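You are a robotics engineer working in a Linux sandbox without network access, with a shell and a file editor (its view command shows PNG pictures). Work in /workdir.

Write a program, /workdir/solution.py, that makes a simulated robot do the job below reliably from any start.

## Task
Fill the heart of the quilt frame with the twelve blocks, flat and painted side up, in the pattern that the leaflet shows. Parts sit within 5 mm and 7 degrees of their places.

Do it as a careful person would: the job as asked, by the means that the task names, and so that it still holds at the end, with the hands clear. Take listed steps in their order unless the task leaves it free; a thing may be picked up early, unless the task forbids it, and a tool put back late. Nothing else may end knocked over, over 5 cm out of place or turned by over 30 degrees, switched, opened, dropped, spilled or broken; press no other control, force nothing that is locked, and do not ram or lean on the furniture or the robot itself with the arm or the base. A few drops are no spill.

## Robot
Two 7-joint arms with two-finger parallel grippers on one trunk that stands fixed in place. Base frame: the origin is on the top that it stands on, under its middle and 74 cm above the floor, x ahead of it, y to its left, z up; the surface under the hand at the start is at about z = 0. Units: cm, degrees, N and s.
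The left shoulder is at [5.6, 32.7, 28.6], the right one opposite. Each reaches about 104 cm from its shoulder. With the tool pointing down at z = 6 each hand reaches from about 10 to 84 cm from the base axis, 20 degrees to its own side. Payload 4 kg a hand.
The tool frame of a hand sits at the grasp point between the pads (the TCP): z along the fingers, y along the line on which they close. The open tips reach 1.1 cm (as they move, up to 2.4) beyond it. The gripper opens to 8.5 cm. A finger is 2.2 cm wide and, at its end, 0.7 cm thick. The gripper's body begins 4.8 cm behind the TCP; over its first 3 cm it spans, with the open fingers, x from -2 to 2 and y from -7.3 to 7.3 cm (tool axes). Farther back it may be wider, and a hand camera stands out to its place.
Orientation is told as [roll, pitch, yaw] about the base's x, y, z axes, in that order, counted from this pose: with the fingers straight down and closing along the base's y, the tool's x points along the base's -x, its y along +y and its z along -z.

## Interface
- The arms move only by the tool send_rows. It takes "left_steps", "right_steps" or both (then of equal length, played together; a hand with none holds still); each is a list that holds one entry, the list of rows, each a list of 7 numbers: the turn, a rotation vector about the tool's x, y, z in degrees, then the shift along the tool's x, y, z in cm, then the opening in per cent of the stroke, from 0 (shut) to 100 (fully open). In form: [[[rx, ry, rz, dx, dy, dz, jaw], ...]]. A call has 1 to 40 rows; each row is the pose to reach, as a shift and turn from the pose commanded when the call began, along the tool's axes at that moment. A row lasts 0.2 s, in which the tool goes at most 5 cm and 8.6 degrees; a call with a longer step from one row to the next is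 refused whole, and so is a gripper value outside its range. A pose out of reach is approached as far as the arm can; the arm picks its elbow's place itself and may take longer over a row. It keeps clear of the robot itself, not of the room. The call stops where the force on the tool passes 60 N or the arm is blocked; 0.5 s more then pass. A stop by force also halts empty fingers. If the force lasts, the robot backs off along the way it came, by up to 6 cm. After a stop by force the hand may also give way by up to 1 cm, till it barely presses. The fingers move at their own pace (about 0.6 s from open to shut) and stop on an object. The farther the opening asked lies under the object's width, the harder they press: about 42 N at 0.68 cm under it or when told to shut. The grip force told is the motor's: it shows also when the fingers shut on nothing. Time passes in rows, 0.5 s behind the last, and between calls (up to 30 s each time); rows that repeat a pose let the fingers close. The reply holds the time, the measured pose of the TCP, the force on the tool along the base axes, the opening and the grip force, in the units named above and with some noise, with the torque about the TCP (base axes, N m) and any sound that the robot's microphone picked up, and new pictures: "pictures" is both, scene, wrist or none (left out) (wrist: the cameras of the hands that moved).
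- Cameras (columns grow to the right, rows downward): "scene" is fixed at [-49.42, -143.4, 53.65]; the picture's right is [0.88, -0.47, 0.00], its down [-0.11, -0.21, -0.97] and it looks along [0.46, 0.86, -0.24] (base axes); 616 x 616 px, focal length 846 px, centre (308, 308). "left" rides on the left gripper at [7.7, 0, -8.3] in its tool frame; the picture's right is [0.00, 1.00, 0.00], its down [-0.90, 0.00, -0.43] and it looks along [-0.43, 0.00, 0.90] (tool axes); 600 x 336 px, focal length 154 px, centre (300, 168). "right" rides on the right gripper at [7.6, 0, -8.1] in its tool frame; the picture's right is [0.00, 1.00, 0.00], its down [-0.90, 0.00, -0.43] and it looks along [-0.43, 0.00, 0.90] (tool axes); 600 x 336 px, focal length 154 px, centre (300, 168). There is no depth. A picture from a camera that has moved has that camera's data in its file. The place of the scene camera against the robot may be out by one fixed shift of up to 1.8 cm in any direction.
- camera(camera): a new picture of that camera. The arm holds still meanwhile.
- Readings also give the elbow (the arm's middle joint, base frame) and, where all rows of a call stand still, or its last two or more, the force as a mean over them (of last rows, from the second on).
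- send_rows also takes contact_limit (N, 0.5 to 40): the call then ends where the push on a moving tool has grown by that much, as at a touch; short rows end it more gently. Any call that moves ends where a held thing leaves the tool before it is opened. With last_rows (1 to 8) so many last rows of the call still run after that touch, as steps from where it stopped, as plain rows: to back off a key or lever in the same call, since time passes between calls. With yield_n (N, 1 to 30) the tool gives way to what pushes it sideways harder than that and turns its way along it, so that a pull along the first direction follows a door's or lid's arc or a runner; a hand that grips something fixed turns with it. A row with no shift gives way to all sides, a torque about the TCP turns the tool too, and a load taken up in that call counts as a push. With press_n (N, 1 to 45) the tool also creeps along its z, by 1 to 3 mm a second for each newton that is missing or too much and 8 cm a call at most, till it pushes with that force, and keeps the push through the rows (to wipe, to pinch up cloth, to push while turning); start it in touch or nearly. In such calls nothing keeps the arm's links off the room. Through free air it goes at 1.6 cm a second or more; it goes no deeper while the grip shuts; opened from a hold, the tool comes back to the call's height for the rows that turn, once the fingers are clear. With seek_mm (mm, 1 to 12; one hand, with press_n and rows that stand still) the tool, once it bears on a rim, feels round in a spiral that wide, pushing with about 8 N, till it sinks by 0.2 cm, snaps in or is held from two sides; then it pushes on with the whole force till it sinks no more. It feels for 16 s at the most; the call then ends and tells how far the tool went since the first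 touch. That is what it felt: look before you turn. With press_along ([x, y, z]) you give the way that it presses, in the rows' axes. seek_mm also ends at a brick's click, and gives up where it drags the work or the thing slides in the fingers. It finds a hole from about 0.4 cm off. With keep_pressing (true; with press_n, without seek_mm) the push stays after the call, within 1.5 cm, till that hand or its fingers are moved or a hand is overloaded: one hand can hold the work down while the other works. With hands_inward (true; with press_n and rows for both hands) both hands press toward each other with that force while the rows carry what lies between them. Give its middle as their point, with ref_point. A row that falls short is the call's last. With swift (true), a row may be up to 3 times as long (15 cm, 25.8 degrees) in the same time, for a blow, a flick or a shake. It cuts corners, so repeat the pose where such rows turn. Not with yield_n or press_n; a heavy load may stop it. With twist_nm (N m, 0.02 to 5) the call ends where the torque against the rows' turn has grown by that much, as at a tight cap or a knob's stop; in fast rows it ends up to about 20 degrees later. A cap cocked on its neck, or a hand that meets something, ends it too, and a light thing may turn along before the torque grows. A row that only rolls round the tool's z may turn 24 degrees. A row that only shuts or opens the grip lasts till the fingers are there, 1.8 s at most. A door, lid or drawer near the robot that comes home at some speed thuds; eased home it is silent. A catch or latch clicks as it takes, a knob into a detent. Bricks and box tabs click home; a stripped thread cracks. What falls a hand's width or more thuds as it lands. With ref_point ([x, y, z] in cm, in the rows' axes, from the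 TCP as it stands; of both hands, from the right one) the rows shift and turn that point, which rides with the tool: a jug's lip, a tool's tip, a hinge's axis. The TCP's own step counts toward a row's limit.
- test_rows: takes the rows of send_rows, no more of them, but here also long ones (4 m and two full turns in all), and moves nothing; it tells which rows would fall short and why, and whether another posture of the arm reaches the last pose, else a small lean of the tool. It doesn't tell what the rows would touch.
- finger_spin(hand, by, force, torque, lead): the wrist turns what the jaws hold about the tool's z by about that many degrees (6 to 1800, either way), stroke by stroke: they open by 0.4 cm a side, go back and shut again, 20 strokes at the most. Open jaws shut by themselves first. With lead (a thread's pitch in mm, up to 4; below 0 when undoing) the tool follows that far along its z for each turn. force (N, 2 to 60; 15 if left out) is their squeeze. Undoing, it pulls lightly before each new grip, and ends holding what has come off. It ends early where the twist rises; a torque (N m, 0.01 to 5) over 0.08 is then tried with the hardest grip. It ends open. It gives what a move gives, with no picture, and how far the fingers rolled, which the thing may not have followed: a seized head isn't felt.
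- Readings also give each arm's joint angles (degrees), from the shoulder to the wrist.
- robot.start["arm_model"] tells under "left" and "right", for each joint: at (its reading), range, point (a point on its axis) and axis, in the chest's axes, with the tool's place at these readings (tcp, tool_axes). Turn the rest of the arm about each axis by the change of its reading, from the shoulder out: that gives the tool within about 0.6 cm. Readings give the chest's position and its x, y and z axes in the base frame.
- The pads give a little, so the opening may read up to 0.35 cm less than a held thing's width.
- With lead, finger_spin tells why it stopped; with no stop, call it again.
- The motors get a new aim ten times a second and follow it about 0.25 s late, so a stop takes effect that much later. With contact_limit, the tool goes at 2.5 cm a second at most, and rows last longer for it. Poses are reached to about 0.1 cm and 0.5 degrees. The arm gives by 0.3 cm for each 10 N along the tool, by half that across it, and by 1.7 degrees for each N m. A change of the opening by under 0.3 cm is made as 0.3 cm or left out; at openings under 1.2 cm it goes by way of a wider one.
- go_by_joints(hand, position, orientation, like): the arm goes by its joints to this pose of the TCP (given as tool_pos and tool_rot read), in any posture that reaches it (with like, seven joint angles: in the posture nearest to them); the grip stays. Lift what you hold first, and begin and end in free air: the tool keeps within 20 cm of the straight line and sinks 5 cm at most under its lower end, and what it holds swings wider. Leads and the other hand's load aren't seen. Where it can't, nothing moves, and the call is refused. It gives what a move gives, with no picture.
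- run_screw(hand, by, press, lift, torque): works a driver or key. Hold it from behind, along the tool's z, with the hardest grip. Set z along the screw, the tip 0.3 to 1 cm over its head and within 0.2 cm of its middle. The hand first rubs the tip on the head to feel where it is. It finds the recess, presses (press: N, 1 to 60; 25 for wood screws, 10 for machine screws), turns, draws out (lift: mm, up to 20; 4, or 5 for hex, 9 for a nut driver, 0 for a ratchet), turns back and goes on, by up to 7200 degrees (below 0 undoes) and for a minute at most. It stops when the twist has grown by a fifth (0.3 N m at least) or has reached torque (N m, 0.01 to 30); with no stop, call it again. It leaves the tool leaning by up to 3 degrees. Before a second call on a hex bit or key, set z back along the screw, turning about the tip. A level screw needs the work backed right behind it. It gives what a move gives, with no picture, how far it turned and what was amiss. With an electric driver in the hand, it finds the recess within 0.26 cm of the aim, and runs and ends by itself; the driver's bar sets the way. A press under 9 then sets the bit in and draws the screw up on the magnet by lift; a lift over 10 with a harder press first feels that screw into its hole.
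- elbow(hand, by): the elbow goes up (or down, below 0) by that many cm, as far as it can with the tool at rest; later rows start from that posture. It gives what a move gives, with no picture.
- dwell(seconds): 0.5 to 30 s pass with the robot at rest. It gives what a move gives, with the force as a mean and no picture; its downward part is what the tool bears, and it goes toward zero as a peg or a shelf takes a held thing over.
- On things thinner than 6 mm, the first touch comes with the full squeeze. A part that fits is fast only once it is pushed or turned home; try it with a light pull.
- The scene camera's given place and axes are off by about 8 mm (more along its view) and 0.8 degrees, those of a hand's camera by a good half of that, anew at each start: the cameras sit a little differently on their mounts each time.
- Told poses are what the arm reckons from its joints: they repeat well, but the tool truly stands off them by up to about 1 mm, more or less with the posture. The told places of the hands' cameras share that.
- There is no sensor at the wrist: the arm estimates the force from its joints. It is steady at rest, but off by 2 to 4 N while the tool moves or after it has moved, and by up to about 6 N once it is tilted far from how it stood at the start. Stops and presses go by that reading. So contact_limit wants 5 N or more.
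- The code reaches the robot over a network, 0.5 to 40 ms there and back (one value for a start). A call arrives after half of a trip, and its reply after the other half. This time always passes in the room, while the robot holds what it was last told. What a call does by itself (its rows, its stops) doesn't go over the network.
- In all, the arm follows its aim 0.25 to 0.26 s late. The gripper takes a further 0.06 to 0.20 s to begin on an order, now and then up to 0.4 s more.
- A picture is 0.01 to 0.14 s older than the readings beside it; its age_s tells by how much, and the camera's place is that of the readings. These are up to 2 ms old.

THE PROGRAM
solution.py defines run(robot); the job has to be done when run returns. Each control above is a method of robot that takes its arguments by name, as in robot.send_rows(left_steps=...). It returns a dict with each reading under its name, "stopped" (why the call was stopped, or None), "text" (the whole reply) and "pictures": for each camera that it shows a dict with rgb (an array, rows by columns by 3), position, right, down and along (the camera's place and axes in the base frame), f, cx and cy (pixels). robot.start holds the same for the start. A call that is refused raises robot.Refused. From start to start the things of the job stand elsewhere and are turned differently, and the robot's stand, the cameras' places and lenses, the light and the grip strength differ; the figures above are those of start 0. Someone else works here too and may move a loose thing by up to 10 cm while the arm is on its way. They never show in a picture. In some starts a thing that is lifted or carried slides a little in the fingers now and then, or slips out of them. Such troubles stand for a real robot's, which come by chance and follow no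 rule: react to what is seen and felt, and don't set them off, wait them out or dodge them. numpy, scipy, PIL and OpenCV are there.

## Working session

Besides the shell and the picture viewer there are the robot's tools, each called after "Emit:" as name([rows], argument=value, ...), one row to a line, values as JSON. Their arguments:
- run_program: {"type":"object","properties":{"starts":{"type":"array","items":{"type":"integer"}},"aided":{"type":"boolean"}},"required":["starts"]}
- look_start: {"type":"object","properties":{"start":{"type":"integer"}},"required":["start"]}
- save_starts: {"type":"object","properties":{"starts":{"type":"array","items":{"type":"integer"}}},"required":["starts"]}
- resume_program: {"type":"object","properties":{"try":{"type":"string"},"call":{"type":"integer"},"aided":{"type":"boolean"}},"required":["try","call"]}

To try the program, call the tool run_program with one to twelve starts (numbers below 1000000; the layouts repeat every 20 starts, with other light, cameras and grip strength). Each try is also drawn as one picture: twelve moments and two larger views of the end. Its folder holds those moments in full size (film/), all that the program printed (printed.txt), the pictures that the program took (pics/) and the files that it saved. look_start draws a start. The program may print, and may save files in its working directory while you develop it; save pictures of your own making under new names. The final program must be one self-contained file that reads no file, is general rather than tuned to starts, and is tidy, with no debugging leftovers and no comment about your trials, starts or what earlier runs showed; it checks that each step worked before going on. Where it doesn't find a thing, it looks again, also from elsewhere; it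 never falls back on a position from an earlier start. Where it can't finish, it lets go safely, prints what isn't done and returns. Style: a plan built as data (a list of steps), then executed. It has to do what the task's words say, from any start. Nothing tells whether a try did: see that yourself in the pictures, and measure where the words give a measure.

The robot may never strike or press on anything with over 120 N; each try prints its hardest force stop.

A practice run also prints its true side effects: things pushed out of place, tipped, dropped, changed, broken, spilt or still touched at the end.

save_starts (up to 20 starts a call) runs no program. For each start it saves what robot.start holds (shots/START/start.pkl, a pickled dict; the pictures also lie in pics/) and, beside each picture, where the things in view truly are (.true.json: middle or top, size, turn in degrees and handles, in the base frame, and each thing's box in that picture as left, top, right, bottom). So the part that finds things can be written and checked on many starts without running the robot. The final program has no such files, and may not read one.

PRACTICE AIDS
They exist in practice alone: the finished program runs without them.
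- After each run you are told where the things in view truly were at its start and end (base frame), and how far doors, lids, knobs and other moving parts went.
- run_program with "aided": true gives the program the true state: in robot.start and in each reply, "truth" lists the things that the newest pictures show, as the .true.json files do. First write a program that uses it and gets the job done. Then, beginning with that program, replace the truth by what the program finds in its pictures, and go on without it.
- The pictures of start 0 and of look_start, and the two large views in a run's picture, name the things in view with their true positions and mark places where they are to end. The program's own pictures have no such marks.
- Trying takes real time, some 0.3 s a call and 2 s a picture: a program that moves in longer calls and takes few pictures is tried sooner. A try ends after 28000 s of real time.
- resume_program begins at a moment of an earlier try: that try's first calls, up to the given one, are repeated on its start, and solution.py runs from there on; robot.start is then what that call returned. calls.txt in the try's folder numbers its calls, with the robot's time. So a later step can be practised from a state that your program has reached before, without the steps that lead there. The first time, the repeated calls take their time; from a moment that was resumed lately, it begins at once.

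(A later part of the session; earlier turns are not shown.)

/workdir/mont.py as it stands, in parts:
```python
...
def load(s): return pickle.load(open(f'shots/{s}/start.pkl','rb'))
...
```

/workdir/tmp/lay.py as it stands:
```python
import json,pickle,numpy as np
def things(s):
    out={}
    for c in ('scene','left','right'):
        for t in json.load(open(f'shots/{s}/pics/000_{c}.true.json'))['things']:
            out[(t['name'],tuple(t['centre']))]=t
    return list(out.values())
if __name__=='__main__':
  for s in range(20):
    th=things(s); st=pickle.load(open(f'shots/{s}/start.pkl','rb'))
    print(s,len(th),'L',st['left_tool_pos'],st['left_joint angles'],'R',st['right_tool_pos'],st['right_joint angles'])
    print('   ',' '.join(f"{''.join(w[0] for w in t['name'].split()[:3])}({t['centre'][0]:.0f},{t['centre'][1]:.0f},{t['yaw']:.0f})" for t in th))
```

```bash
cd /workdir && cat src/g_job.py
```

```text
# ---------------------------------------------------------------- the job

TRIES = 8
SQUEEZE = 1.0       # the fingers are told to shut this far under a block's width


def level(place, z):
    """The same x, y and yaw, lying flat at the level z."""
    x, y, _, _, _, yaw = numbers(place)
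    return pose(x, y, z, yaw=yaw)


def apart(first, second):
    return np.linalg.norm(first[:2, 3] - second[:2, 3])


class Job:
    """What is known of the table, and the steps of the work."""

    def __init__(self, robot):
        self.room = Room()
        left, right = self.arms = [Arm(robot, side, self.room) for side in ("left", "right")]
        left.other, right.other = right, left
        self.survey = [arm.first_view for arm in self.arms]
        self.loose = []         # sightings of the blocks on the table
        self.laid = {}          # for each filled slot, its block's place in the frame
        self.bare = np.zeros(MAP.shape[:2], bool)       # where the table was last seen bare

    # -------- looking

    def size_up_room(self):
        """Find the walls, the leaflets and the frame in the survey's pictures."""
        views = [view for view in self.survey if view.camera.calibrated or not all(arm.camera.calibrated for arm in self.arms)]
        self.room.corner = find_corner(views)
        self.room.leaflets = find_leaflets(views, self.room.corner)
        if self.room.frame is None:
            self.room.frame = find_frame(views, self.room.bodies())
        if all(arm.camera.calibrated for arm in self.arms):
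            self.room.doubt = 0.2
            for view in views:
                self.take_in(view)
        trace("room", self.room.corner, [numbers(l)[[0, 1, 5]] for l in self.room.leaflets], None if self.room.frame is None else numbers(self.room.frame)[[0, 1, 5]], len(self.loose))

    def look_at(self, spot, height, arms, unlike=()):
        """Take a picture from above a spot, with the hand turned away from the yaws in unlike; give the arm and the view."""
        ways = [(yaw, ahead, aside) for yaw in range(0, 360, 45) for ahead in (-10, -2, 6, 14) for aside in (-16, -8, 0, 8, 16)
                if all(abs((yaw - other + 180) % 360 - 180) > 70 for other in unlike)]
        goals = [pose(*spot, height, yaw=yaw) @ pose(ahead, aside) @ DOWN for yaw, ahead, aside in ways]
        askew = np.array([0.8 * (ahead - 4) ** 2 + 0.4 * aside ** 2 for _, ahead, aside in ways])
        choices = []
        for arm in arms:
            which, joints, costs = arm.options(goals)
            choices += zip(costs + askew[which] + 0.4 * effort(joints, arm.joints), itertools.repeat(arm), joints)
        for _, arm, joints in sorted(choices, key=lambda choice: choice[0])[:60:10]:
            try:
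                arm.travel(joints)
                return arm, arm.look()
            except NoWay:
                continue
        raise NoWay("no hand gets over that spot")

    def calibrate_camera(self, arm):
        """Look at the same things from three sides, and work out how the hand's camera sits on its mount."""
        base = arm.chain.shoulder[:2]
        middle = np.array([35.0, 0.0]) if self.room.frame is None else self.room.frame[:2, 3]
        outward = unit(middle - base)
        reach = np.clip(np.linalg.norm(middle - base) - 6, 36, 52)
        views = []
        for farther, aside, height in ((-10, 0, 21), (2, 11, 16), (2, -11, 16), (8, 0, 19), (-8, -12, 15), (-8, 12, 15)):
            spot = base + outward * (reach + farther) + outward[::-1] * [-aside, aside]
            unlike = [numbers(view.tool @ DOWN)[5] for view in views[-2:]]
            try:
                views.append(self.look_at(spot, height, [arm], unlike)[1])
            except NoWay:
                continue
            self.survey.append(views[-1])
            self.size_up_room()
            if len(views) >= 3 and all([self.refine_camera(arm, views) for _ in range(3)][1:]):
                return
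        raise Trouble(f"the {arm.side} camera's pictures don't agree")

    def refine_camera(self, arm, views):
        sightings = [seen for view in views for seen in find_blocks(view, self.room.bodies())]
        for view in views if self.room.frame is not None else []:
            if apart(view.eye, self.room.frame) < 35:
                seen = fit(view, FRAME, self.room.frame, (1, 1, 1, 1, 1, 3), view.hidden(self.room.bodies()[1:]), (9, 6, 3, 1.5))
                if seen.agreement > 0.7 and seen.edges.sought > 60:
                    seen.place = level(seen.place, 0)
                    sightings.append(seen)
        groups = gather(sightings, 2.2 if arm.camera.calibrated else 3.5)
        doubt = calibrate(arm.camera, groups)
        arm.camera.calibrated = doubt.max() < 0.15
        for group in groups:
            if group[0].shape is FRAME:
                self.room.frame = group[0].place
        trace("calibrated", arm.side, numbers(arm.camera.error), doubt, [(g[0].shape is FRAME, len(g)) for g in groups if g[0].shape is FRAME], len(groups))
        return arm.camera.calibrated

    def hiding(self, view):
        """The convex things in and around the frame and in the hands that stand higher than its rim."""
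        bodies = [leaflet_corners(foot) for foot in self.room.leaflets]
        bodies += [carried(self.room.frame @ place, slot.kind.corners) for slot, place in self.laid.items()]
        return bodies + self.loads()

    def loads(self):
        return [carried(arm.tool @ arm.load[1], arm.load[0].corners) for arm in self.arms if arm.load]

    def take_in(self, view):
        """Bring the list of loose blocks and the map of the bare table up to date."""
        bodies = self.room.bodies() + self.loads()
        chart = view.chart("table", 0, bodies)
        self.bare |= chart > 0.5
        hidden = view.hidden(bodies)

        def gone(block):
            column, row = np.round(view.pixels(block.place[:3, 3])).astype(int)
            patch = np.s_[max(row - 1, 0):max(row + 2, 0), max(column - 1, 0):max(column + 2, 0)]
            return view.grain(block.place[:3, 3]) < 0.3 and (view.colours["table"][patch] & ~hidden[patch]).sum() > 7

        self.loose = [block for block in self.loose if not gone(block)]
        for seen in find_blocks(view, bodies):
            known = [block for block in self.loose if apart(block.place, seen.place) < 2.2]
            if all(seen.grain < 1.3 * block.grain or apart(block.place, seen.place) > 1 for block in known):
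                self.loose = [block for block in self.loose if block not in known] + [seen]

    def work_area(self):
        """The cells of the map where blocks may lie."""
        beyond = MAP - self.room.corner
        area = (beyond[..., 0] > -80) & (beyond[..., 1] > -105) & (beyond.max(-1) < 0)
        return area & (self.room.distance(raised(MAP, 1.0)) > 0) & (self.room.height(raised(MAP, 3.0)) > 0)

    def find(self, kind):
        """The loose blocks of that kind; if none is known, look wherever the table hasn't been seen bare."""
        passed = np.zeros(MAP.shape[:2], bool)
        for count in range(5):
            blocks = [block for block in self.loose if block.shape is kind]
            if blocks:
                return blocks
            if count == 10:
                self.bare[:], passed[:] = False, False
            unknown = self.work_area() & ~self.bare & ~passed
            spot = MAP.reshape(-1, 2)[np.argmax(cv2.GaussianBlur(unknown.astype(np.float32), (0, 0), 5 / CELL) * unknown)]
            passed |= np.linalg.norm(MAP - spot, axis=-1) < 11
            trace("search", kind.name, spot)
            try:
                self.take_in(self.look_at(spot, 17 + count % 3 * 2, self.arms)[1])
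            except NoWay:
                continue
        raise Trouble(f"no {kind.name} block is to be seen")

    def sight_frame(self, view):
        """The frame's pose as this picture has it, which takes out what the arm is off by in this posture."""
        for reaches in ((3, 2, 1.5), (9, 6, 3, 1.5)):
            seen = fit(view, FRAME, self.room.frame, (0.5, 0.5, 0.1, 0.1, 0.1, 2), view.hidden(self.hiding(view)), reaches)
            trace("frame", numbers(between(self.room.frame, seen.place)), "doubt", seen.doubt, "agree %.2f" % seen.agreement, seen.edges.sought)
            if seen.agreement > 0.65 and seen.doubt[:2].max() < 0.05:
                self.room.frame = level(seen.place, 0)
                return seen.place
        return None

    def find_frame_again(self):
        """Look for the frame from higher up, around where it last was."""
        near = np.array([35.0, 0.0]) if self.room.frame is None else self.room.frame[:2, 3]
        views = []
        for shift in ((0, 0), (0, 12), (0, -12), (-10, 0), (0, 35), (0, -35)):
            try:
                views.append(self.look_at(near + shift, 20, self.arms)[1])
            except NoWay:
                continue
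            frame = find_frame(views, [leaflet_corners(foot) for foot in self.room.leaflets] + self.loads())
            if frame is not None:
                self.room.frame = frame
                if self.sight_frame(views[-1]) is not None:
                    return
        raise Trouble("the frame is not to be seen")

    def measure_laid(self, view, frame):
        """Measure the blocks in the frame; give the slots whose blocks show lying flat."""
        hidden, flat = view.hidden(self.loads()), []
        for slot, place in self.laid.items():
            seen = fit(view, slot.kind, frame @ place, (0.15, 0.15, 0.02, 0.05, 0.05, 2), hidden, (2.5, 1.5))
            if seen.agreement > 0.7 and seen.doubt[:2].max() < 0.04 and seen.grain < 0.16:
                new = level(between(frame, seen.place), FLOOR + THICK)
                trace("   laid", slot.name, (numbers(new) - numbers(slot.place))[[0, 1]], "yaw %.1f" % numbers(between(slot.place, new))[5], "change", (numbers(new) - numbers(place))[[0, 1, 5]], "agree %.2f" % seen.agreement, seen.edges.sought)
                self.laid[slot] = new
                flat.append(slot)
        return flat

    # -------- choosing

    def neighbours(self, block):
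        outlines = [other.shape.lying(other.place) for other in self.loose if other is not block]
        return outlines + [carried(self.room.frame, raised(grown(BORDER, 0.3), 0))[:, :2]]

    def targets(self, slot):
        return [self.room.frame @ slot.place @ turn for turn in slot.kind.turns]

    def free_spots(self, radius, near, count=10):
        """Spots of bare table in the open, where both arms get to if possible, the handiest first."""
        free = (self.bare & self.work_area()).astype(np.uint8)
        for block in self.loose:
            free &= np.linalg.norm(MAP - block.place[:2, 3], axis=-1) > abs(block.shape.outline).max()
        width = cv2.distanceTransform(free, cv2.DIST_L2, 5) * CELL
        costs = 0.3 * np.linalg.norm(MAP - near, axis=-1) + 4 * np.maximum(14 - self.room.distance(raised(MAP, 12.0)), 0)
        for arm in self.arms:
            costs += np.maximum(abs(np.linalg.norm(MAP - arm.chain.shoulder[:2], axis=-1) - 48) - 16, 0)
        costs = np.where(width > radius, costs + np.maximum(radius + 3 - width, 0), np.inf)
        spots = []
        while len(spots) < count and np.isfinite(costs.min()):
            spots.append(MAP.reshape(-1, 2)[np.argmin(costs)])
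            costs[np.linalg.norm(MAP - spots[-1], axis=-1) < 8] = np.inf
        return spots

    def staging_move(self, block, slot):
        """A move to a free spot on the table, from which the block can be taken to its slot more easily."""
        kind, best = block.shape, None
        for spot in self.free_spots(abs(kind.outline).max() + 1.5, block.place[:2, 3], 4):
            targets = [pose(*spot, THICK, yaw=yaw) for yaw in range(0, 360, 45)]
            for move in moves_of(self.arms, kind, block.place, targets, self.neighbours(block))[:3]:
                onward = moves_of(self.arms, kind, move.target, self.targets(slot), self.neighbours(block), LAYING_TILTS)
                if onward and (best is None or move.cost + onward[0].cost < best[0]):
                    best = move.cost + onward[0].cost, move, onward[0]
        return best

    # -------- handling

    def draw_out(self, block):
        """Draw a block that the fingers can't get around into the open, with their tips on its face."""
        kind, neighbours = block.shape, self.neighbours(block)
        middle, outline = carried(block.place, raised(centre_of(kind.outline), 0)), kind.lying(block.place)
        columns = np.concatenate([arm.chain.column for arm in self.arms])

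        def openness(points):
            return np.minimum(self.room.distance(points), ball_distance(points, columns))

        pulls = []
        for way, length in itertools.product(COMPASS[::5], (4, 7, 10)):
            steps = np.linspace(1, length, 6)[:, None] * way
            corners = raised(outline + steps[:, None], 1.0)
            if (min(separation(outline, other, steps).min() for other in neighbours) > 0.5 and corners[..., 0].min() > self.room.corner[0] - 78
                    and openness(corners).min() > min(openness(raised(outline, 1.0)).min(), 1)):
                end = middle + [*steps[-1], 9]
                spare = min(separation(outline, other, steps[-1:])[0] for other in neighbours)
                pulls.append((min(openness(end[None])[0], 14) + 2 * min(spare, 2.5) - 0.2 * length, steps[-1]))
        leans = [pose(*middle, pitch=tilt, yaw=yaw) @ pose(-1.1 * np.sign(tilt), 0, 2.39) @ DOWN
                 for yaw in range(0, 360, 20) for tilt in (0, 12, -12, 25, -25, 40)]
        for _, pull in sorted(pulls, key=lambda pull: -pull[0])[:8]:
            choices = []
            for arm in self.arms:
                which, joints, costs = arm.options([lifted(lean, HOVER - THICK) for lean in leans], leans, [pose(*pull) @ lean for lean in leans])
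                costs = costs + 0.3 * effort(joints, arm.joints) + 400 * (1 + np.array(leans)[which, 2, 2])
                choices += zip(costs, itertools.repeat(arm), joints, which)
            if choices:
                _, arm, joints, which = min(choices, key=lambda choice: choice[0])
                break
        else:
            raise Trouble(f"no hand gets at the {kind.name} block")
        trace("draw", kind.name, middle, pull, arm.side, numbers(leans[which] @ DOWN))
        arm.set_opening(kind.width + SPARE)
        arm.travel(joints)
        now = self.look_again(arm, block)
        if now is None:
            return
        touch = pose(*(now.place[:2, 3] - block.place[:2, 3])) @ leans[which]
        arm.set_opening(0)
        arm.steer(lifted(touch, 0.4))
        stopped = arm.steer(lifted(touch, -0.3), step=0.1, contact_limit=5)
        trace("touch", arm.tool[2, 3] - touch[2, 3], stopped)
        stopped = arm.steer(pose(*pull) @ arm.tool, step=0.4, press_n=7, press_along=(-arm.tool[2, :3]).tolist())
        trace("drawn", (arm.tool - touch)[:3, 3], stopped)
        arm.steer(lifted(arm.tool, HOVER - THICK))
        arm.set_opening(kind.width + SPARE)
        self.loose.remove(now)
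        self.take_in(arm.look())

    def look_again(self, arm, block):
        """From over a block: its new sighting, or None if it is no longer there as it was."""
        view = arm.look()
        self.loose.remove(block)
        self.take_in(view)
        for seen in self.loose:
            if seen.shape is block.shape and seen.edges.view is view and apart(seen.place, block.place) < 1:
                seen.place = max((seen.place @ turn for turn in seen.shape.turns), key=lambda place: np.trace(between(place, block.place)))
                trace("block", block.shape.name, numbers(seen.place)[[0, 1, 5]], "off", numbers(between(block.place, seen.place))[[0, 1, 5]], "agree %.2f" % seen.agreement)
                if abs(numbers(between(block.place, seen.place))[5]) < 8:
                    return seen
        trace("NOT THERE", block.shape.name, block.place[:2, 3])
        return None

    def pick(self, block, move):
        """Take a block; tell whether it was where the move expected it."""
        arm, kind = move.arm, block.shape
        trace("pick", kind.name, arm.side, "tilt", move.grip.tilt, "cost %.0f" % move.cost, move.over_source.round(), move.over_target.round())
        arm.set_opening(kind.width + SPARE)
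        arm.travel(move.over_source, [move.over_target])
        block = self.look_again(arm, block)
        if block is None:
            return False
        low = move.grip.low(level(block.place, THICK))
        if not fingers_fit(kind, low, self.neighbours(block)):
            return False
        stopped = arm.steer(lifted(low, BITE + 0.6)) or arm.steer(low, step=0.3, contact_limit=8)
        if not stopped:
            self.settle(arm, low)
            arm.set_opening(kind.width - SQUEEZE)
        if stopped or abs(arm.opening - kind.width) > 0.3:
            width = arm.opening
            self.let_go(arm, kind)
            raise Trouble(stopped or f"the fingers shut to {width} cm on the {kind.name} block")
        self.loose.remove(block)
        arm.load = kind, between(arm.tool, level(block.place, THICK))
        trace("gripped", arm.opening, numbers(between(low, arm.tool)))
        arm.steer(lifted(arm.tool, HOVER + BITE - THICK), step=1.5)
        self.check_load(arm)
        return True

    @staticmethod
    def settle(arm, goal):
        """Take out what the tool is still off a goal by."""
        for _ in range(2):
            miss = abs(numbers(between(goal, arm.tool)))
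            if miss[:3].max() > 0.04 or miss[3:].max() > 0.25:
                arm.steer(goal)

    @staticmethod
    def check_load(arm):
        kind = arm.load[0]
        if abs(arm.opening - kind.width) > 0.4:
            arm.load = None
            raise Trouble(f"the {kind.name} block has left the fingers")

    @staticmethod
    def let_go(arm, kind):
        """Open the fingers a little and lift them clear."""
        arm.set_opening(kind.width + 0.6)
        arm.load = None
        tips = carried(arm.tool, np.array([0, 0, FINGERTIP]))
        arm.steer(lifted(arm.tool, max(HOVER + 0.3 - tips[2], 2)), step=1.0)

    def measure_load(self, arm, view):
        """Measure how the block sits in the fingers."""
        kind, held = arm.load
        seen = fit(view, kind, arm.tool @ held, (0.3, 0.1, 0.05, 0.2, 0.5, 1.5), view.hidden(margin=3))
        trace("load", numbers(between(arm.tool @ held, seen.place)), "doubt", seen.doubt, "agree %.2f" % seen.agreement, seen.edges.sought)
        if seen.agreement > 0.6:
            arm.load = kind, between(arm.tool, seen.place)

    def set_down(self, arm, target):
        """Put the block in the fingers on the table, under where the hand hovers."""
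        kind, held = arm.load
        low = target @ np.linalg.inv(held)
        if not arm.steer(lifted(low, 1.6)):
            arm.steer(lifted(low, 0.05), step=0.25, contact_limit=6)
        self.let_go(arm, kind)
        self.take_in(arm.look())

    def insert(self, arm, slot, target):
        """Lower the block in the fingers into its slot, ease it toward its neighbours and let it go."""
        kind = slot.kind
        turn = between(self.room.frame @ slot.place, target)
        for attempt in range(4):
            view = arm.look()
            frame = self.sight_frame(view)
            if frame is None:
                raise Trouble("the frame is not where it was")
            self.measure_load(arm, view)
            to_tool = turn @ np.linalg.inv(arm.load[1])
            laid = [other.kind.lying(place) for other, place in self.laid.items()]
            empty = [other.kind.lying(other.place) for other in SLOTS if other is not slot and other not in self.laid]
            entry, rest, gap = fitting_places(slot, laid, empty)
            bite = -carried(to_tool, raised(rectangle(1.1, 1), FINGERTIP))[:, 2].min()
            height = 0.04 if fingers_fit(kind, rest @ to_tool, laid) and fingers_fit(kind, entry @ to_tool, laid) else bite + 0.1
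            above, inside, home = (frame @ lifted(place, up) @ to_tool for place, up in ((entry, THICK + 0.25), (entry, height), (rest, height)))
            arm.steer(above, step=0.5)
            self.settle(arm, above)
            self.check_load(arm)
            miss = numbers(between(above, arm.tool))
            stopped = arm.steer(inside, step=0.15, contact_limit=6)
            trace("insert", slot.name, "gap %.2f bite %.2f height %.2f" % (gap, bite, height), "miss", miss, "then", numbers(between(inside, arm.tool)), stopped)
            self.check_load(arm)
            if not stopped:
                break
            arm.steer(lifted(above, 0.7), step=0.5)
        else:
            raise Trouble(f"the {slot.name} block meets something on its way in")
        arm.steer(home, step=0.1)
        left_at = level(between(frame, arm.tool @ np.linalg.inv(to_tool)), FLOOR + THICK)
        self.let_go(arm, kind)
        self.laid[slot] = left_at
        view = arm.look()
        frame = self.sight_frame(view)
        if frame is None or slot not in self.measure_laid(view, frame):
            trace("NOT VERIFIED", slot.name)

    def lay(self, slot):
        """Fetch a block for the slot and lay it in, by way of a better spot on the table where it has to be."""
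        for _ in range(TRIES):
            blocks = self.find(slot.kind)
            direct = [(move, block) for block in blocks
                      for move in moves_of(self.arms, slot.kind, block.place, self.targets(slot), self.neighbours(block), LAYING_TILTS)[:1]]
            move, block = min(direct, key=lambda pair: pair[0].cost, default=(None, blocks[0]))
            staging = self.staging_move(block, slot) if move is None or move.cost > 200 else None
            if staging and (move is None or staging[2].cost < move.cost - 80):
                move = staging[1]
                if self.pick(block, move):
                    move.arm.travel(move.over_target)
                    self.check_load(move.arm)
                    self.set_down(move.arm, move.target)
            elif move is None:
                self.draw_out(block)
            elif self.pick(block, move):
                move.arm.travel(move.over_target)
                self.check_load(move.arm)
                return self.insert(move.arm, slot, move.target)
        raise Trouble(f"the {slot.name} block is not in")

    def withdraw(self):
        """Lift the hands clear of the work."""
        for arm in self.arms:
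            if arm.tool[2, 3] < 15:
                higher, reached = arm.chain.follow(arm.joints, lifted(arm.tool, 8))
                if reached[0] and arm.clearance(higher)[0][0] > MARGIN:
                    arm.travel(higher[0])


def run(robot):
    job = Job(robot)
    left, right = job.arms
    plan = [("size up the room", job.size_up_room, ()),
            ("calibrate the right camera", job.calibrate_camera, (right,)),
            ("calibrate the left camera", job.calibrate_camera, (left,)),
            ("size up the room closely", job.size_up_room, ()),
            *[(f"lay the {slot.name} block", job.lay, (slot,)) for slot in SLOTS],
            ("lift the hands clear", job.withdraw, ())]
    for name, step, arguments in plan:
        try:
            step(*arguments)
        except Trouble as trouble:
            print(f"Not done: {name} ({trouble}).")
            trace("NOT DONE", name, trouble, [(a.side, a.tool[:3, 3]) for a in job.arms if a.load])
            for a in job.arms:
                if a.load:
                    a.look(); job.let_go(a, a.load[0]); a.look()
```

View /workdir/start0/pics/000_scene.png

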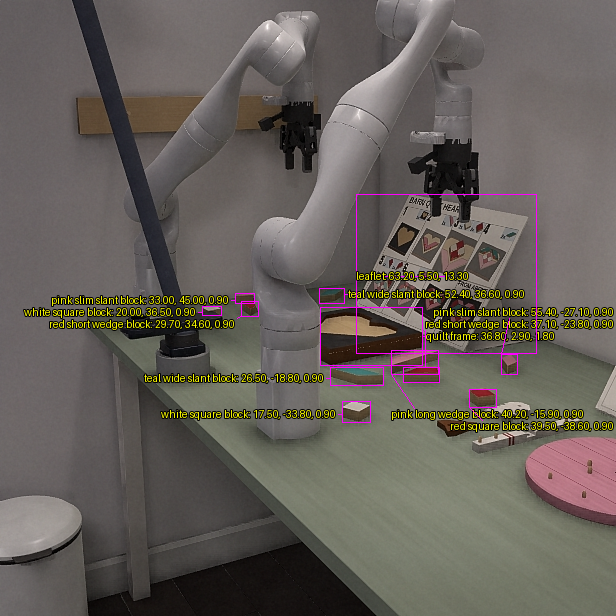

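```bash
cd /workdir && ls runs && cat tmp/exp_drag.py tmp/exp_slip.py && ls runs/009_start3 && tail -60 runs/009_start3/trace.txt | cut -c1-200; python3 tmp/lay.py | grep -v "^[0-9]" | cut -c1-330
```

```text
002_start0
003_start0
004_start0
005_start0
006_start14
007_start3
008_start3
009_start0
009_start3
009_start4
010_start11
010_start3
010_start6
010_start9
011_start11
011_start9

def _run(robot):
    job = Job(robot); job.size_up_room(); left, arm = job.arms
    def truth(name, near):
        t = robot.camera(camera="right")["truth"]; t = t["things"] if isinstance(t, dict) else t
        t = [x for x in t if x["name"].startswith(name)]
        return min(t, key=lambda x: np.linalg.norm(np.array(x["centre"][:2]) - near), default=None)
    t0 = robot.start["truth"]; t0 = t0["things"] if isinstance(t0, dict) else t0
    t = min((x for x in t0 if x["name"].startswith("pink long")), key=lambda x: x["centre"][1])
    arm.set_opening(0)
    def force(): return np.array(robot.dwell(seconds=0.5)["right_wrist_force"])
    k = 0
    for tilt, roll, depth, axis in ((0,0,0.15,0),(0,0,0.15,0),(0,0,0.4,0),(0,0,0.4,0),(0,0,0.3,1),(0,0,0.3,1),(25,0,0.3,0),(25,0,0.3,0),(25,0,0.1,0),(25,0,0.1,0),(0,20,0.3,1),(0,20,0.3,1)):
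        k += 1
        at = pose(*t["centre"][:2], 1.8, pitch=tilt, roll=roll) @ pose(-1.1 * np.sign(tilt), 0.7 * np.sign(roll), 2.39) @ DOWN
        pull = np.zeros(2); pull[axis] = 4 if k % 2 else -4
        if axis: pull = -pull
        arm.steer(lifted(at, 3), step=4); arm.steer(lifted(at, 0.3), step=1); f0 = force()
        arm.steer(lifted(at, -depth), step=0.1); f1 = force(); z1 = arm.tool[2, 3] - at[2, 3]
        arm.steer(pose(*pull) @ arm.aim, step=0.3); f2 = force(); moved = (arm.tool - at)[:3, 3]
        arm.steer(lifted(arm.aim, 6))
        t2 = truth("pink long", arm.tool[:2, 3])
        print(tilt, roll, depth, pull, "z %.2f" % z1, "F", f1 - f0, f2 - f0, "tool", moved, "block", np.array(t2["centre"]) - t["centre"], t2["yaw"] - t["yaw"])
        t = t2

def _run(robot):
    job = Job(robot); job.size_up_room(); left, arm = job.arms
    def truth(name, near):
        rep = robot.camera(camera="right")
        t = rep["truth"]; t = t["things"] if isinstance(t, dict) else t
        t = [x for x in t if x["name"].startswith(name)]
        return min(t, key=lambda x: np.linalg.norm(np.array(x["centre"][:2]) - near), default=None)
    t0 = robot.start["truth"]; t0 = t0["things"] if isinstance(t0, dict) else t0
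    t = min((x for x in t0 if x["name"].startswith("teal")), key=lambda x: x["centre"][1])
    arm.set_opening(5)
    for cycle in range(14):
        bite = (1.4, 0.55)[cycle % 2]
        yaw = (t["yaw"] + 90) % 180 - 90
        at = pose(*t["centre"][:2], 1.8 - bite + FINGERTIP, yaw=yaw) @ DOWN
        arm.set_opening(5)
        arm.steer(lifted(at, 5), step=4); 
        t = truth("teal", t["centre"][:2]); yaw = (t["yaw"] + 90) % 180 - 90
        if t["tilt"] > 5: print("tilted", t); return
        at = pose(*t["centre"][:2], 1.8 - bite + FINGERTIP, yaw=yaw) @ DOWN
        arm.steer(lifted(at, 2), at, step=1.5); arm.set_opening(2.3)
        out = [f"{cycle} bite {bite} w {arm.opening}"]
        for name, goal, step in (("lift", lifted(at, 4), 1.5), ("go", pose(8, -8, 4) @ at, 1.0), ("back", lifted(at, 4), 1.0)):
            st = arm.steer(goal, step=step)
            if st or arm.opening < 3:
                out.append(f"| {name} LOST {arm.tool[:3,3]-at[:3,3]} {arm.opening}"); break
        else:
            t2 = truth("teal", arm.tool[:2, 3])
            out.append(f"| shift {np.array(t2['centre']) - t['centre'] - (arm.tool[:3,3]-at[:3,3])} tilt {t2['tilt']} yaw {t2['yaw']-t['yaw']} w {arm.opening}")
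            arm.steer(lifted(at, 0.05), step=0.5, contact_limit=6)
        arm.set_opening(5); arm.steer(lifted(arm.aim, 4))
        t = truth("teal", arm.tool[:2, 3])
        print(*out, "->", t["centre"], t["tilt"])
calls.txt
film
film.png
log.pkl
pics
printed.txt
solution.py
trace.txt
[140]    laid left pink long wedge [ 0.03 -0.09] yaw -0.1 change [-0.04 -0.11  0.77] agree 1.00 122
[140]    laid middle red square [0.14 0.01] yaw 0.0 change [-0.   -0.05  0.3 ] agree 1.00 45
[140]    laid right white square [0.04 0.  ] yaw 0.0 change [-0.03 -0.05 -0.16] agree 1.00 31
[140]    laid middle red square [-0.05 -0.23] yaw -0.4 change [-0.07 -0.15 -0.4 ] agree 1.00 39
[140] pick teal wide slant left tilt 0 cost 57 [-103.  -44. -159.   85.  -18.   55.  -46.] [-120.  -37. -155.  102.  -20.   46.  -60.]
[142] POSTURE OFF [ 2.5  -0.83  4.52 -0.32 -3.87  1.29  2.86]
[143] block teal wide slant [ 27.06 -15.93 175.35] off [-0.07 -0.04 -0.17] agree 0.98
[148] gripped 3.32 [-0.01  0.01  0.03 -0.1   0.2   0.15]
[150] POSTURE OFF [ 3.24 -0.99  5.03 -0.35 -3.78  1.49  3.29]
[151] frame [-0.02  0.    0.03  0.04  0.07 -0.03] doubt [0.   0.   0.01 0.03 0.05 0.02] agree 1.00 328
[151] load [-0.1   0.01  0.05 -0.01 -0.38  0.12] doubt [0.02 0.01 0.04 0.2  0.38 0.14] agree 0.96 51
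[155] insert right teal wide slant gap 0.15 bite 0.64 height 0.74 miss [ 0.09 -0.03  0.08 -0.21  0.24 -0.43] then [-0.05 -0.01 -0.06  0.09 -0.36  0.07] None
[159] frame [-0.02  0.01  0.01  0.    0.02  0.04] doubt [0.   0.   0.01 0.03 0.05 0.02] agree 1.00 328
[159]    laid right pink long wedge [ 0.03 -0.04] yaw -0.4 change [-0.01 -0.08 -0.28] agree 0.94 51
[159]    laid left pink long wedge [ 0.04 -0.05] yaw -0.5 change [ 0.01  0.04 -0.39] agree 0.98 98
[159]    laid right white square [-0.02 -0.02] yaw -0.5 change [-0.06 -0.02 -0.52] agree 1.00 32
[159]    laid middle red square [-0.02 -0.19] yaw -0.6 change [ 0.03  0.05 -0.28] agree 1.00 45
[159]    laid right teal wide slant [ 0.01 -0.  ] yaw 0.4 change [-0.02 -0.01  0.63] agree 0.88 65
[159] pick teal wide slant left tilt 10 cost 95 [-152.  -34. -122.  127.  -55.   36.   48.] [-129.  -29. -149.  121.  -39.   31.   64.]
[162] block teal wide slant [41.77 40.61 22.03] off [-0.27  0.05  0.87] agree 0.00
[167] gripped 3.32 [ 0.08  0.07 -0.    0.2   0.    0.03]
[169] POSTURE OFF [ 2.68 -1.5   4.04 -0.11 -2.85  1.81  2.86]
[171] frame [ 0.05 -0.   -0.01  0.01  0.01 -0.06] doubt [0.01 0.   0.01 0.03 0.06 0.02] agree 0.99 294
[171] load [ 0.13 -0.08  0.02  0.04  0.2  -0.29] doubt [0.02 0.01 0.04 0.2  0.42 0.17] agree 0.90 51
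[175] insert left teal wide slant gap 0.17 bite 0.56 height 0.66 miss [-0.03  0.01 -0.04  0.11  0.2   0.09] then [ 0.06 -0.01  0.04  0.11  0.1   0.09] None
[179] frame [-0.01  0.01  0.04  0.   -0.01  0.08] doubt [0.01 0.   0.01 0.04 0.06 0.02] agree 0.99 296
[179]    laid right pink long wedge [ 0.03 -0.06] yaw -0.1 change [-0.01 -0.01  0.24] agree 0.98 93
[179]    laid left pink long wedge [-0.01 -0.05] yaw 0.6 change [-0.05 -0.    1.06] agree 0.98 45
[179]    laid middle red square [ 0.12 -0.01] yaw -0.5 change [-0.01 -0.02 -0.5 ] agree 0.74 38
[179]    laid right white square [-0.01 -0.02] yaw -0.3 change [ 0.01 -0.01  0.18] agree 1.00 43
[179]    laid middle red square [-0.03 -0.19] yaw -0.4 change [-0.01 -0.    0.26] agree 1.00 41
[179]    laid right teal wide slant [-0.03 -0.  ] yaw 0.1 change [-0.04 -0.   -0.23] agree 0.85 82
[179]    laid left teal wide slant [-0.21  0.08] yaw 0.9 change [-0.21  0.14  0.48] agree 0.98 66
[179] pick red short wedge right tilt 0 cost 90 [ 71.  60.  -0.  46.   0.  73. -16.] [ 42.  34.  -0. 103.   0.  43.  -7.]
[182] REFUSED go_by_joints it found no way there; nothing moved
[182] NOT DONE lay the right red short wedge block the right arm refuses the way: it found no way there; nothing moved []
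[182] pick red short wedge right tilt 0 cost 76 [ 24.  36.  25. 103. -20.  45. -30.] [  51.   47.   -0.   76.    0.   57. -106.]
[185] block red short wedge [ 51.01 -27.35 -41.4 ] off [ 0.19  0.1  -0.16] agree 1.00
[190] gripped 3.32 [-0.03 -0.06  0.06 -0.2   0.3   0.2 ]
[192] STOPPED go_by_joints stopped (right hand): the held thing left the tool; the commanded pose is now the measured one
[192] POSTURE OFF [-4.82  0.84 -1.23  2.11 -0.6  -3.26  4.78]
[192] NOT DONE lay the left red short wedge block stopped (right hand): the held thing left the tool; the commanded pose is now the measured one [('right', array([ 51.28, -24.68,  10.66]))]
[196] pick pink slim slant left tilt 0 cost 72 [  1.  24.  -0. 124.   0.  32.  93.] [42. 37. -0. 98.  0. 46. 57.]
[197] NOT DONE lay the right pink slim slant block the left arm finds no free way []
[197] pick pink slim slant left tilt 0 cost 96 [ -94.  -61. -146.   50.  -30.   76.  -43.] [-118.  -41. -133.  104.  -38.   52.  -78.]
[201] NOT THERE pink slim slant [ 22.2 -30.6]
[201] pick pink slim slant left tilt -10 cost 121 [ -95.  -62. -146.   50.  -37.   83.  -41.] [-127.  -38. -156.   99.   -7.   50.   71.]
[204] block pink slim slant [ 17.36 -28.85 163.  ] off [ 0.46 -0.03 -0.51] agree 0.92
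[209] gripped 2.31 [-0.    0.03  0.06  0.02 -0.    0.09]
[212] frame [ 0.02 -0.    0.03 -0.   -0.08  0.08] doubt [0.01 0.   0.01 0.07 0.03 0.03] agree 0.97 280
[212] load [-0.03  0.03  0.02  0.02 -0.2   0.03] doubt [0.04 0.03 0.05 0.2  0.45 0.51] agree 0.93 27
[215] insert left pink slim slant gap 0.05 bite 0.62 height 0.72 miss [ 0.   -0.01  0.   -0.06 -0.07 -0.23] then [ 0.04 -0.07 -0.07 -0.06 -0.07 -0.23] None
[219] frame [-0.01  0.01  0.   -0.04 -0.03 -0.08] doubt [0.01 0.   0.01 0.06 0.03 0.04] agree 1.00 268
[219]    laid right pink long wedge [ 0.02 -0.05] yaw -0.1 change [-0.01  0.    0.02] agree 1.00 124
[219]    laid left pink long wedge [ 0.08 -0.09] yaw -0.0 change [ 0.09 -0.04 -0.58] agree 0.98 101
[219]    laid right white square [ 0.02 -0.02] yaw -0.4 change [ 0.03  0.   -0.13] agree 1.00 58
[219]    laid middle red square [ 0.01 -0.18] yaw -0.2 change [0.04 0.01 0.16] agree 0.92 48
[219]    laid right teal wide slant [ 0.07 -0.  ] yaw 0.1 change [ 0.09  0.   -0.08] agree 1.00 116
[219]    laid left teal wide slant [-0.13 -0.01] yaw 0.7 change [ 0.08 -0.1  -0.19] agree 0.88 40
[219]    laid left pink slim slant [-0.01 -0.02] yaw -0.4 change [-0.02 -0.04 -0.64] agree 0.86 43
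    qf(37,3,-88) plw(40,-16,13) plw(34,23,159) tws(52,37,41) tws(26,-19,-70) rsw(37,-24,-27) rsw(30,35,-95) pss(55,-27,-117) pss(33,45,167) rsb(16,27,93) wsb(18,-34,-64) wsb(20,36,-176) rsb(40,-39,79) l(63,6,-90)
    qf(40,3,92) plw(37,-15,17) plw(44,26,6) tws(34,36,3) tws(18,-37,-10) rsw(37,-32,-86) rsw(25,26,-157) pss(24,-16,84) pss(51,35,167) rsb(9,24,176) wsb(30,-24,-135) wsb(58,39,-79) rsb(43,-23,-157) l(63,4,-91)
    qf(25,2,79) plw(42,-25,90) plw(42,24,144) tws(46,42,-112) tws(16,-37,92) rsw(33,-34,171) rsw(26,25,76) pss(32,-19,24) pss(56,34,22) rsb(17,35,112) wsb(49,-19,29) wsb(25,35,-98) rsb(33,-28,-65) l(62,8,-89)
    qf(35,6,-100) plw(41,-18,75) plw(41,24,176) tws(42,41,22) tws(27,-16,176) rsw(50,-26,-41) rsw(26,29,-125) pss(22,-31,-16) pss(40,32,-93) rsb(15,21,47) wsb(40,-34,74) wsb(17,43,-111) rsb(21,-23,-34) l(62,2,-92)
    qf(39,7,-90) plw(34,-31,104) plw(39,25,3) tws(52,34,175) tws(16,-5,-157) rsw(20,-25,-24) rsw(47,44,91) pss(56,-22,120) pss(25,35,78) rsb(15,25,42) wsb(33,-12,-36) wsb(37,41,141) rsb(51,-32,113) l(63,6,-90)
    qf(28,30,-92) plw(37,8,-85) plw(32,49,-174) tws(34,61,96) tws(22,9,-176) rsw(38,-8,12) rsw(5,65,-124) pss(25,-4,-106) pss(43,58,-158) rsb(18,55,-97) wsb(43,0,-81) wsb(24,64,-146) rsb(26,-14,-101) l(57,29,-93) waf(35,-20,8) bah(24,-21,-15)
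    qf(33,10,-86) plw(34,-16,161) plw(44,28,-11) tws(48,38,-75) tws(52,-24,-118) rsw(33,-33,98) rsw(21,28,-91) pss(39,-31,-109) pss(26,43,68) rsb(33,32,-166) wsb(20,-16,179) wsb(37,42,167) rsb(44,-13,-175) l(63,6,-90)
    qf(16,56,-177) plw(54,12,-100) plw(43,57,173) tws(60,79,5) tws(41,13,71) rsw(31,3,-87) rsw(45,41,88) pss(25,25,-11) pss(17,74,50) rsb(34,67,7) wsb(32,23,-85) wsb(32,75,-5) rsb(39,30,104) waf(40,-5,8) bah(29,-6,-15) was(36,-14,0)
    qf(31,14,-98) plw(34,-22,-90) plw(42,32,179) tws(49,52,142) tws(26,-6,-55) rsw(45,-18,-153) rsw(33,42,160) pss(24,-26,-13) pss(18,33,74) rsb(55,35,161) wsb(39,-11,48) wsb(44,42,139) l(61,8,-92)
    qf(38,4,-88) plw(10,-16,50) plw(35,21,-176) tws(30,40,-77) tws(27,-16,-142) rsw(57,-23,-66) rsw(18,31,-136) pss(26,-30,143) pss(59,39,120) rsb(30,29,58) wsb(41,-15,175) wsb(46,34,177) rsb(47,-29,-20) l(61,8,-89)
    qf(20,10,-87) plw(36,-32,166) plw(2,50,-16) tws(36,47,-117) tws(13,-7,170) rsw(29,-18,106) rsw(2,23,-21) pss(14,-16,120) pss(27,43,-11) rsb(21,27,-86) wsb(7,-22,121) wsb(30,35,160) rsb(46,-20,38) l(44,6,-90)
    qf(36,5,-89) plw(39,-18,89) plw(32,26,157) tws(45,42,-138) tws(18,-7,-164) rsw(53,-25,-92) rsw(28,40,-85) pss(32,-25,97) pss(47,29,-142) rsb(19,28,96) wsb(32,-38,139) wsb(17,40,-109) rsb(29,-18,-96) l(63,6,-90)
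    qf(34,7,-86) plw(42,-20,9) plw(42,23,-179) tws(34,38,90) tws(27,-18,21) rsw(33,-27,170) rsw(56,47,17) pss(46,-36,-11) pss(61,35,51) rsb(12,19,137) wsb(18,-31,-81) wsb(25,28,162) rsb(49,-29,-103) l(61,2,-90)
    qf(36,3,-84) plw(55,-19,-9) plw(42,21,179) tws(17,42,2) tws(14,-12,0) rsw(37,-23,91) rsw(26,28,169) pss(21,-35,-59) pss(32,42,-114) rsb(29,21,-3) wsb(32,-33,-105) wsb(39,29,-60) rsb(44,-17,77) l(62,8,-89)
    qf(36,35,-83) plw(18,10,18) plw(33,55,178) tws(34,68,112) tws(17,27,-167) rsw(43,3,43) rsw(12,65,-51) pss(32,0,-87) pss(46,72,93) rsb(54,66,148) wsb(29,14,117) wsb(22,66,-41) rsb(40,17,66) waf(40,-15,8) bah(29,-16,-15) was(36,-24,0)
    qf(34,14,-107) plw(14,-19,123) plw(43,33,178) tws(43,48,-14) tws(38,-8,-158) rsw(38,-19,44) rsw(15,35,142) pss(19,-7,-85) pss(31,47,-173) rsb(29,54,158) wsb(51,-12,158) wsb(38,41,110) rsb(31,-17,-106) l(62,16,-90)
    qf(37,5,-83) plw(47,-21,92) plw(42,36,-95) tws(61,41,-20) tws(17,-27,86) rsw(38,-26,171) rsw(34,40,34) pss(18,-15,135) pss(16,20,-80) rsb(26,22,88) wsb(20,-38,-113) wsb(22,36,173) rsb(54,-26,166) l(62,7,-88)
    qf(33,20,-81) plw(33,-9,-177) plw(35,59,-150) tws(40,44,-77) tws(42,-19,145) rsw(21,-20,108) rsw(26,48,-98) pss(14,12,117) rsb(59,50,57) wsb(48,-6,79) wsb(16,42,-133) rsb(29,-20,23) l(58,20,-90)
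    qf(37,5,-99) plw(43,-16,28) plw(42,23,-180) tws(48,42,-10) tws(28,-12,-169) rsw(63,-24,135) rsw(37,43,-112) pss(43,-31,0) pss(30,27,-85) rsb(22,28,-19) wsb(28,-39,32) wsb(42,31,-156) rsb(18,-10,-170) l(62,4,-88)
    qf(32,10,-83) plw(40,-23,-93) plw(34,48,-19) tws(38,33,93) tws(12,-3,-158) rsw(7,-21,120) rsw(3,24,-22) pss(19,-26,-116) pss(28,34,-55) rsb(44,28,15) wsb(17,-19,14) wsb(44,41,-165) rsb(24,-10,-27) l(58,10,-90)
```

```bash
cd /workdir && grep -l "left the tool" runs/*/trace.txt; python3 - <<'E'
import pickle,glob
for f in sorted(glob.glob('runs/*/log.pkl')):
    st,log=pickle.load(open(f,'rb'))
    for i,(n,k,r) in enumerate(log):
        if isinstance(r,dict) and r.get('stopped') and 'left the tool' in r['stopped']:
            side='left' if 'left hand' in r['stopped'] else 'right'
            print(f,i)
            for j in range(i-2,min(i+3,len(log))):
                n,k,r2=log[j]
                if isinstance(r2,dict): print('   ',n,r2['time'],r2[side+'_tool_pos'],r2[side+'_gripper_width'],r2[side+'_gripper_force'],(r2['stopped'] or '')[:50],[l for l in r2['text'].split('\n') if 'sound' in l or 'thud' in l])
E
```

```text
runs/008_start3/trace.txt
runs/009_start3/trace.txt
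runs/010_start3/trace.txt
runs/010_start6/trace.txtTraceback (most recent call last):
  File "<stdin>", line 3, in <module>
ValueError: too many values to unpack (expected 2)
```

```bash
cd /workdir && ls runs/009_start3/pics | head -80 | tr '\n' ' '; cat runs/009_start3/printed.txt | tail -20 | cut -c1-300
```

```text
000_left.json 000_left.png 000_right.json 000_right.png 000_scene.json 000_scene.png 004_right.json 004_right.png 007_right.json 007_right.png 009_right.json 009_right.png 013_left.json 013_left.png 016_left.json 016_left.png 020_left.json 020_left.png 026_right.json 026_right.png 036_right.json 036_right.png 045_right.json 045_right.png 051_right.json 051_right.png 060_right.json 060_right.png 069_right.json 069_right.png 075_right.json 075_right.png 084_right.json 084_right.png 093_right.json 093_right.png 097_right.json 097_right.png 106_right.json 106_right.png 115_right.json 115_right.png 121_left.json 121_left.png 135_left.json 135_left.png 140_right.json 140_right.png 152_left.json 152_left.png 160_left.json 160_left.png 169_left.json 169_left.png 173_left.json 173_left.png 181_left.json 181_left.png 190_left.json 190_left.png 193_left.json 193_left.png 203_left.json 203_left.png 212_left.json 212_left.png 219_right.json 219_right.png 227_right.json 227_right.png 230_right.json 230_right.png 236_left.json 236_left.png 239_left.json 239_left.png 248_left.json 248_left.png 256_left.json 256_left.png Not done: lay the left white square block (the white square block has left the fingers).
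Not done: lay the right red short wedge block (the right arm refuses the way: it found no way there; nothing moved).
Not done: lay the left red short wedge block (stopped (right hand): the held thing left the tool; the commanded pose is now the measured one).
Not done: lay the right pink slim slant block (the left arm finds no free way).
cpu 23
```

```bash
cd /workdir && python3 - <<'E'
import pickle,glob
for f in sorted(glob.glob('runs/0[01][0189]*/log.pkl')):
    st,log=pickle.load(open(f,'rb'))
    for i,(n,k,r) in enumerate(log):
        if isinstance(r,dict) and r.get('stopped') and 'left the tool' in r['stopped']:
            side='left' if 'left hand' in r['stopped'] else 'right'
            print(f,i)
            for j in range(i-3,min(i+3,len(log))):
                n,k,r2=log[j]
                if isinstance(r2,dict): print('   ',n,r2['time'],r2[side+'_tool_pos'],r2[side+'_gripper_width'],r2[side+'_gripper_force'],(r2['stopped'] or '')[:50],[l for l in r2['text'].split('\n') if 'sound' in l or 'thud' in l])
E
```

```text
runs/008_start3/log.pkl 45
    send_rows 86.6 [40.84, 23.64, 3.65] 4.68 0.1  []
    send_rows 88.3 [40.83, 23.65, 3.67] 3.32 36.4  []
    send_rows 89.7 [40.82, 23.59, 9.44] 3.32 36.5  []
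    go_by_joints 91.5 [37.96, 17.84, 9.44] 2.29 0.0 stopped (right hand): the held thing left the tool []
runs/009_start3/log.pkl 120
    send_rows 200.7 [20.56, 11.96, 3.56] 4.68 0.2  []
    send_rows 202.2 [20.48, 12.02, 3.61] 3.32 36.9  []
    send_rows 203.5 [20.49, 11.92, 9.33] 2.25 0.1  []
    send_rows 204.2 [20.5, 11.93, 9.33] 2.29 0.1 stopped in row 1 (right hand): the held thing left []
    go_by_joints 209.0 [11.96, -59.99, 24.99] 2.29 0.1  []
    go_by_joints 212.7 [11.99, -59.99, 25.01] 2.29 0.0  []
runs/009_start3/log.pkl 191
    send_rows 299.1 [50.99, -27.27, 3.5] 4.68 0.0  []
    send_rows 300.6 [51.02, -27.29, 3.54] 3.32 36.1  []
    send_rows 302.0 [51.02, -27.36, 9.32] 3.32 37.6  []
    go_by_joints 303.3 [51.28, -24.68, 10.66] 2.29 0.1 stopped (right hand): the held thing left the tool []Traceback (most recent call last):
  File "<stdin>", line 10, in <module>
KeyError: 'time'
```

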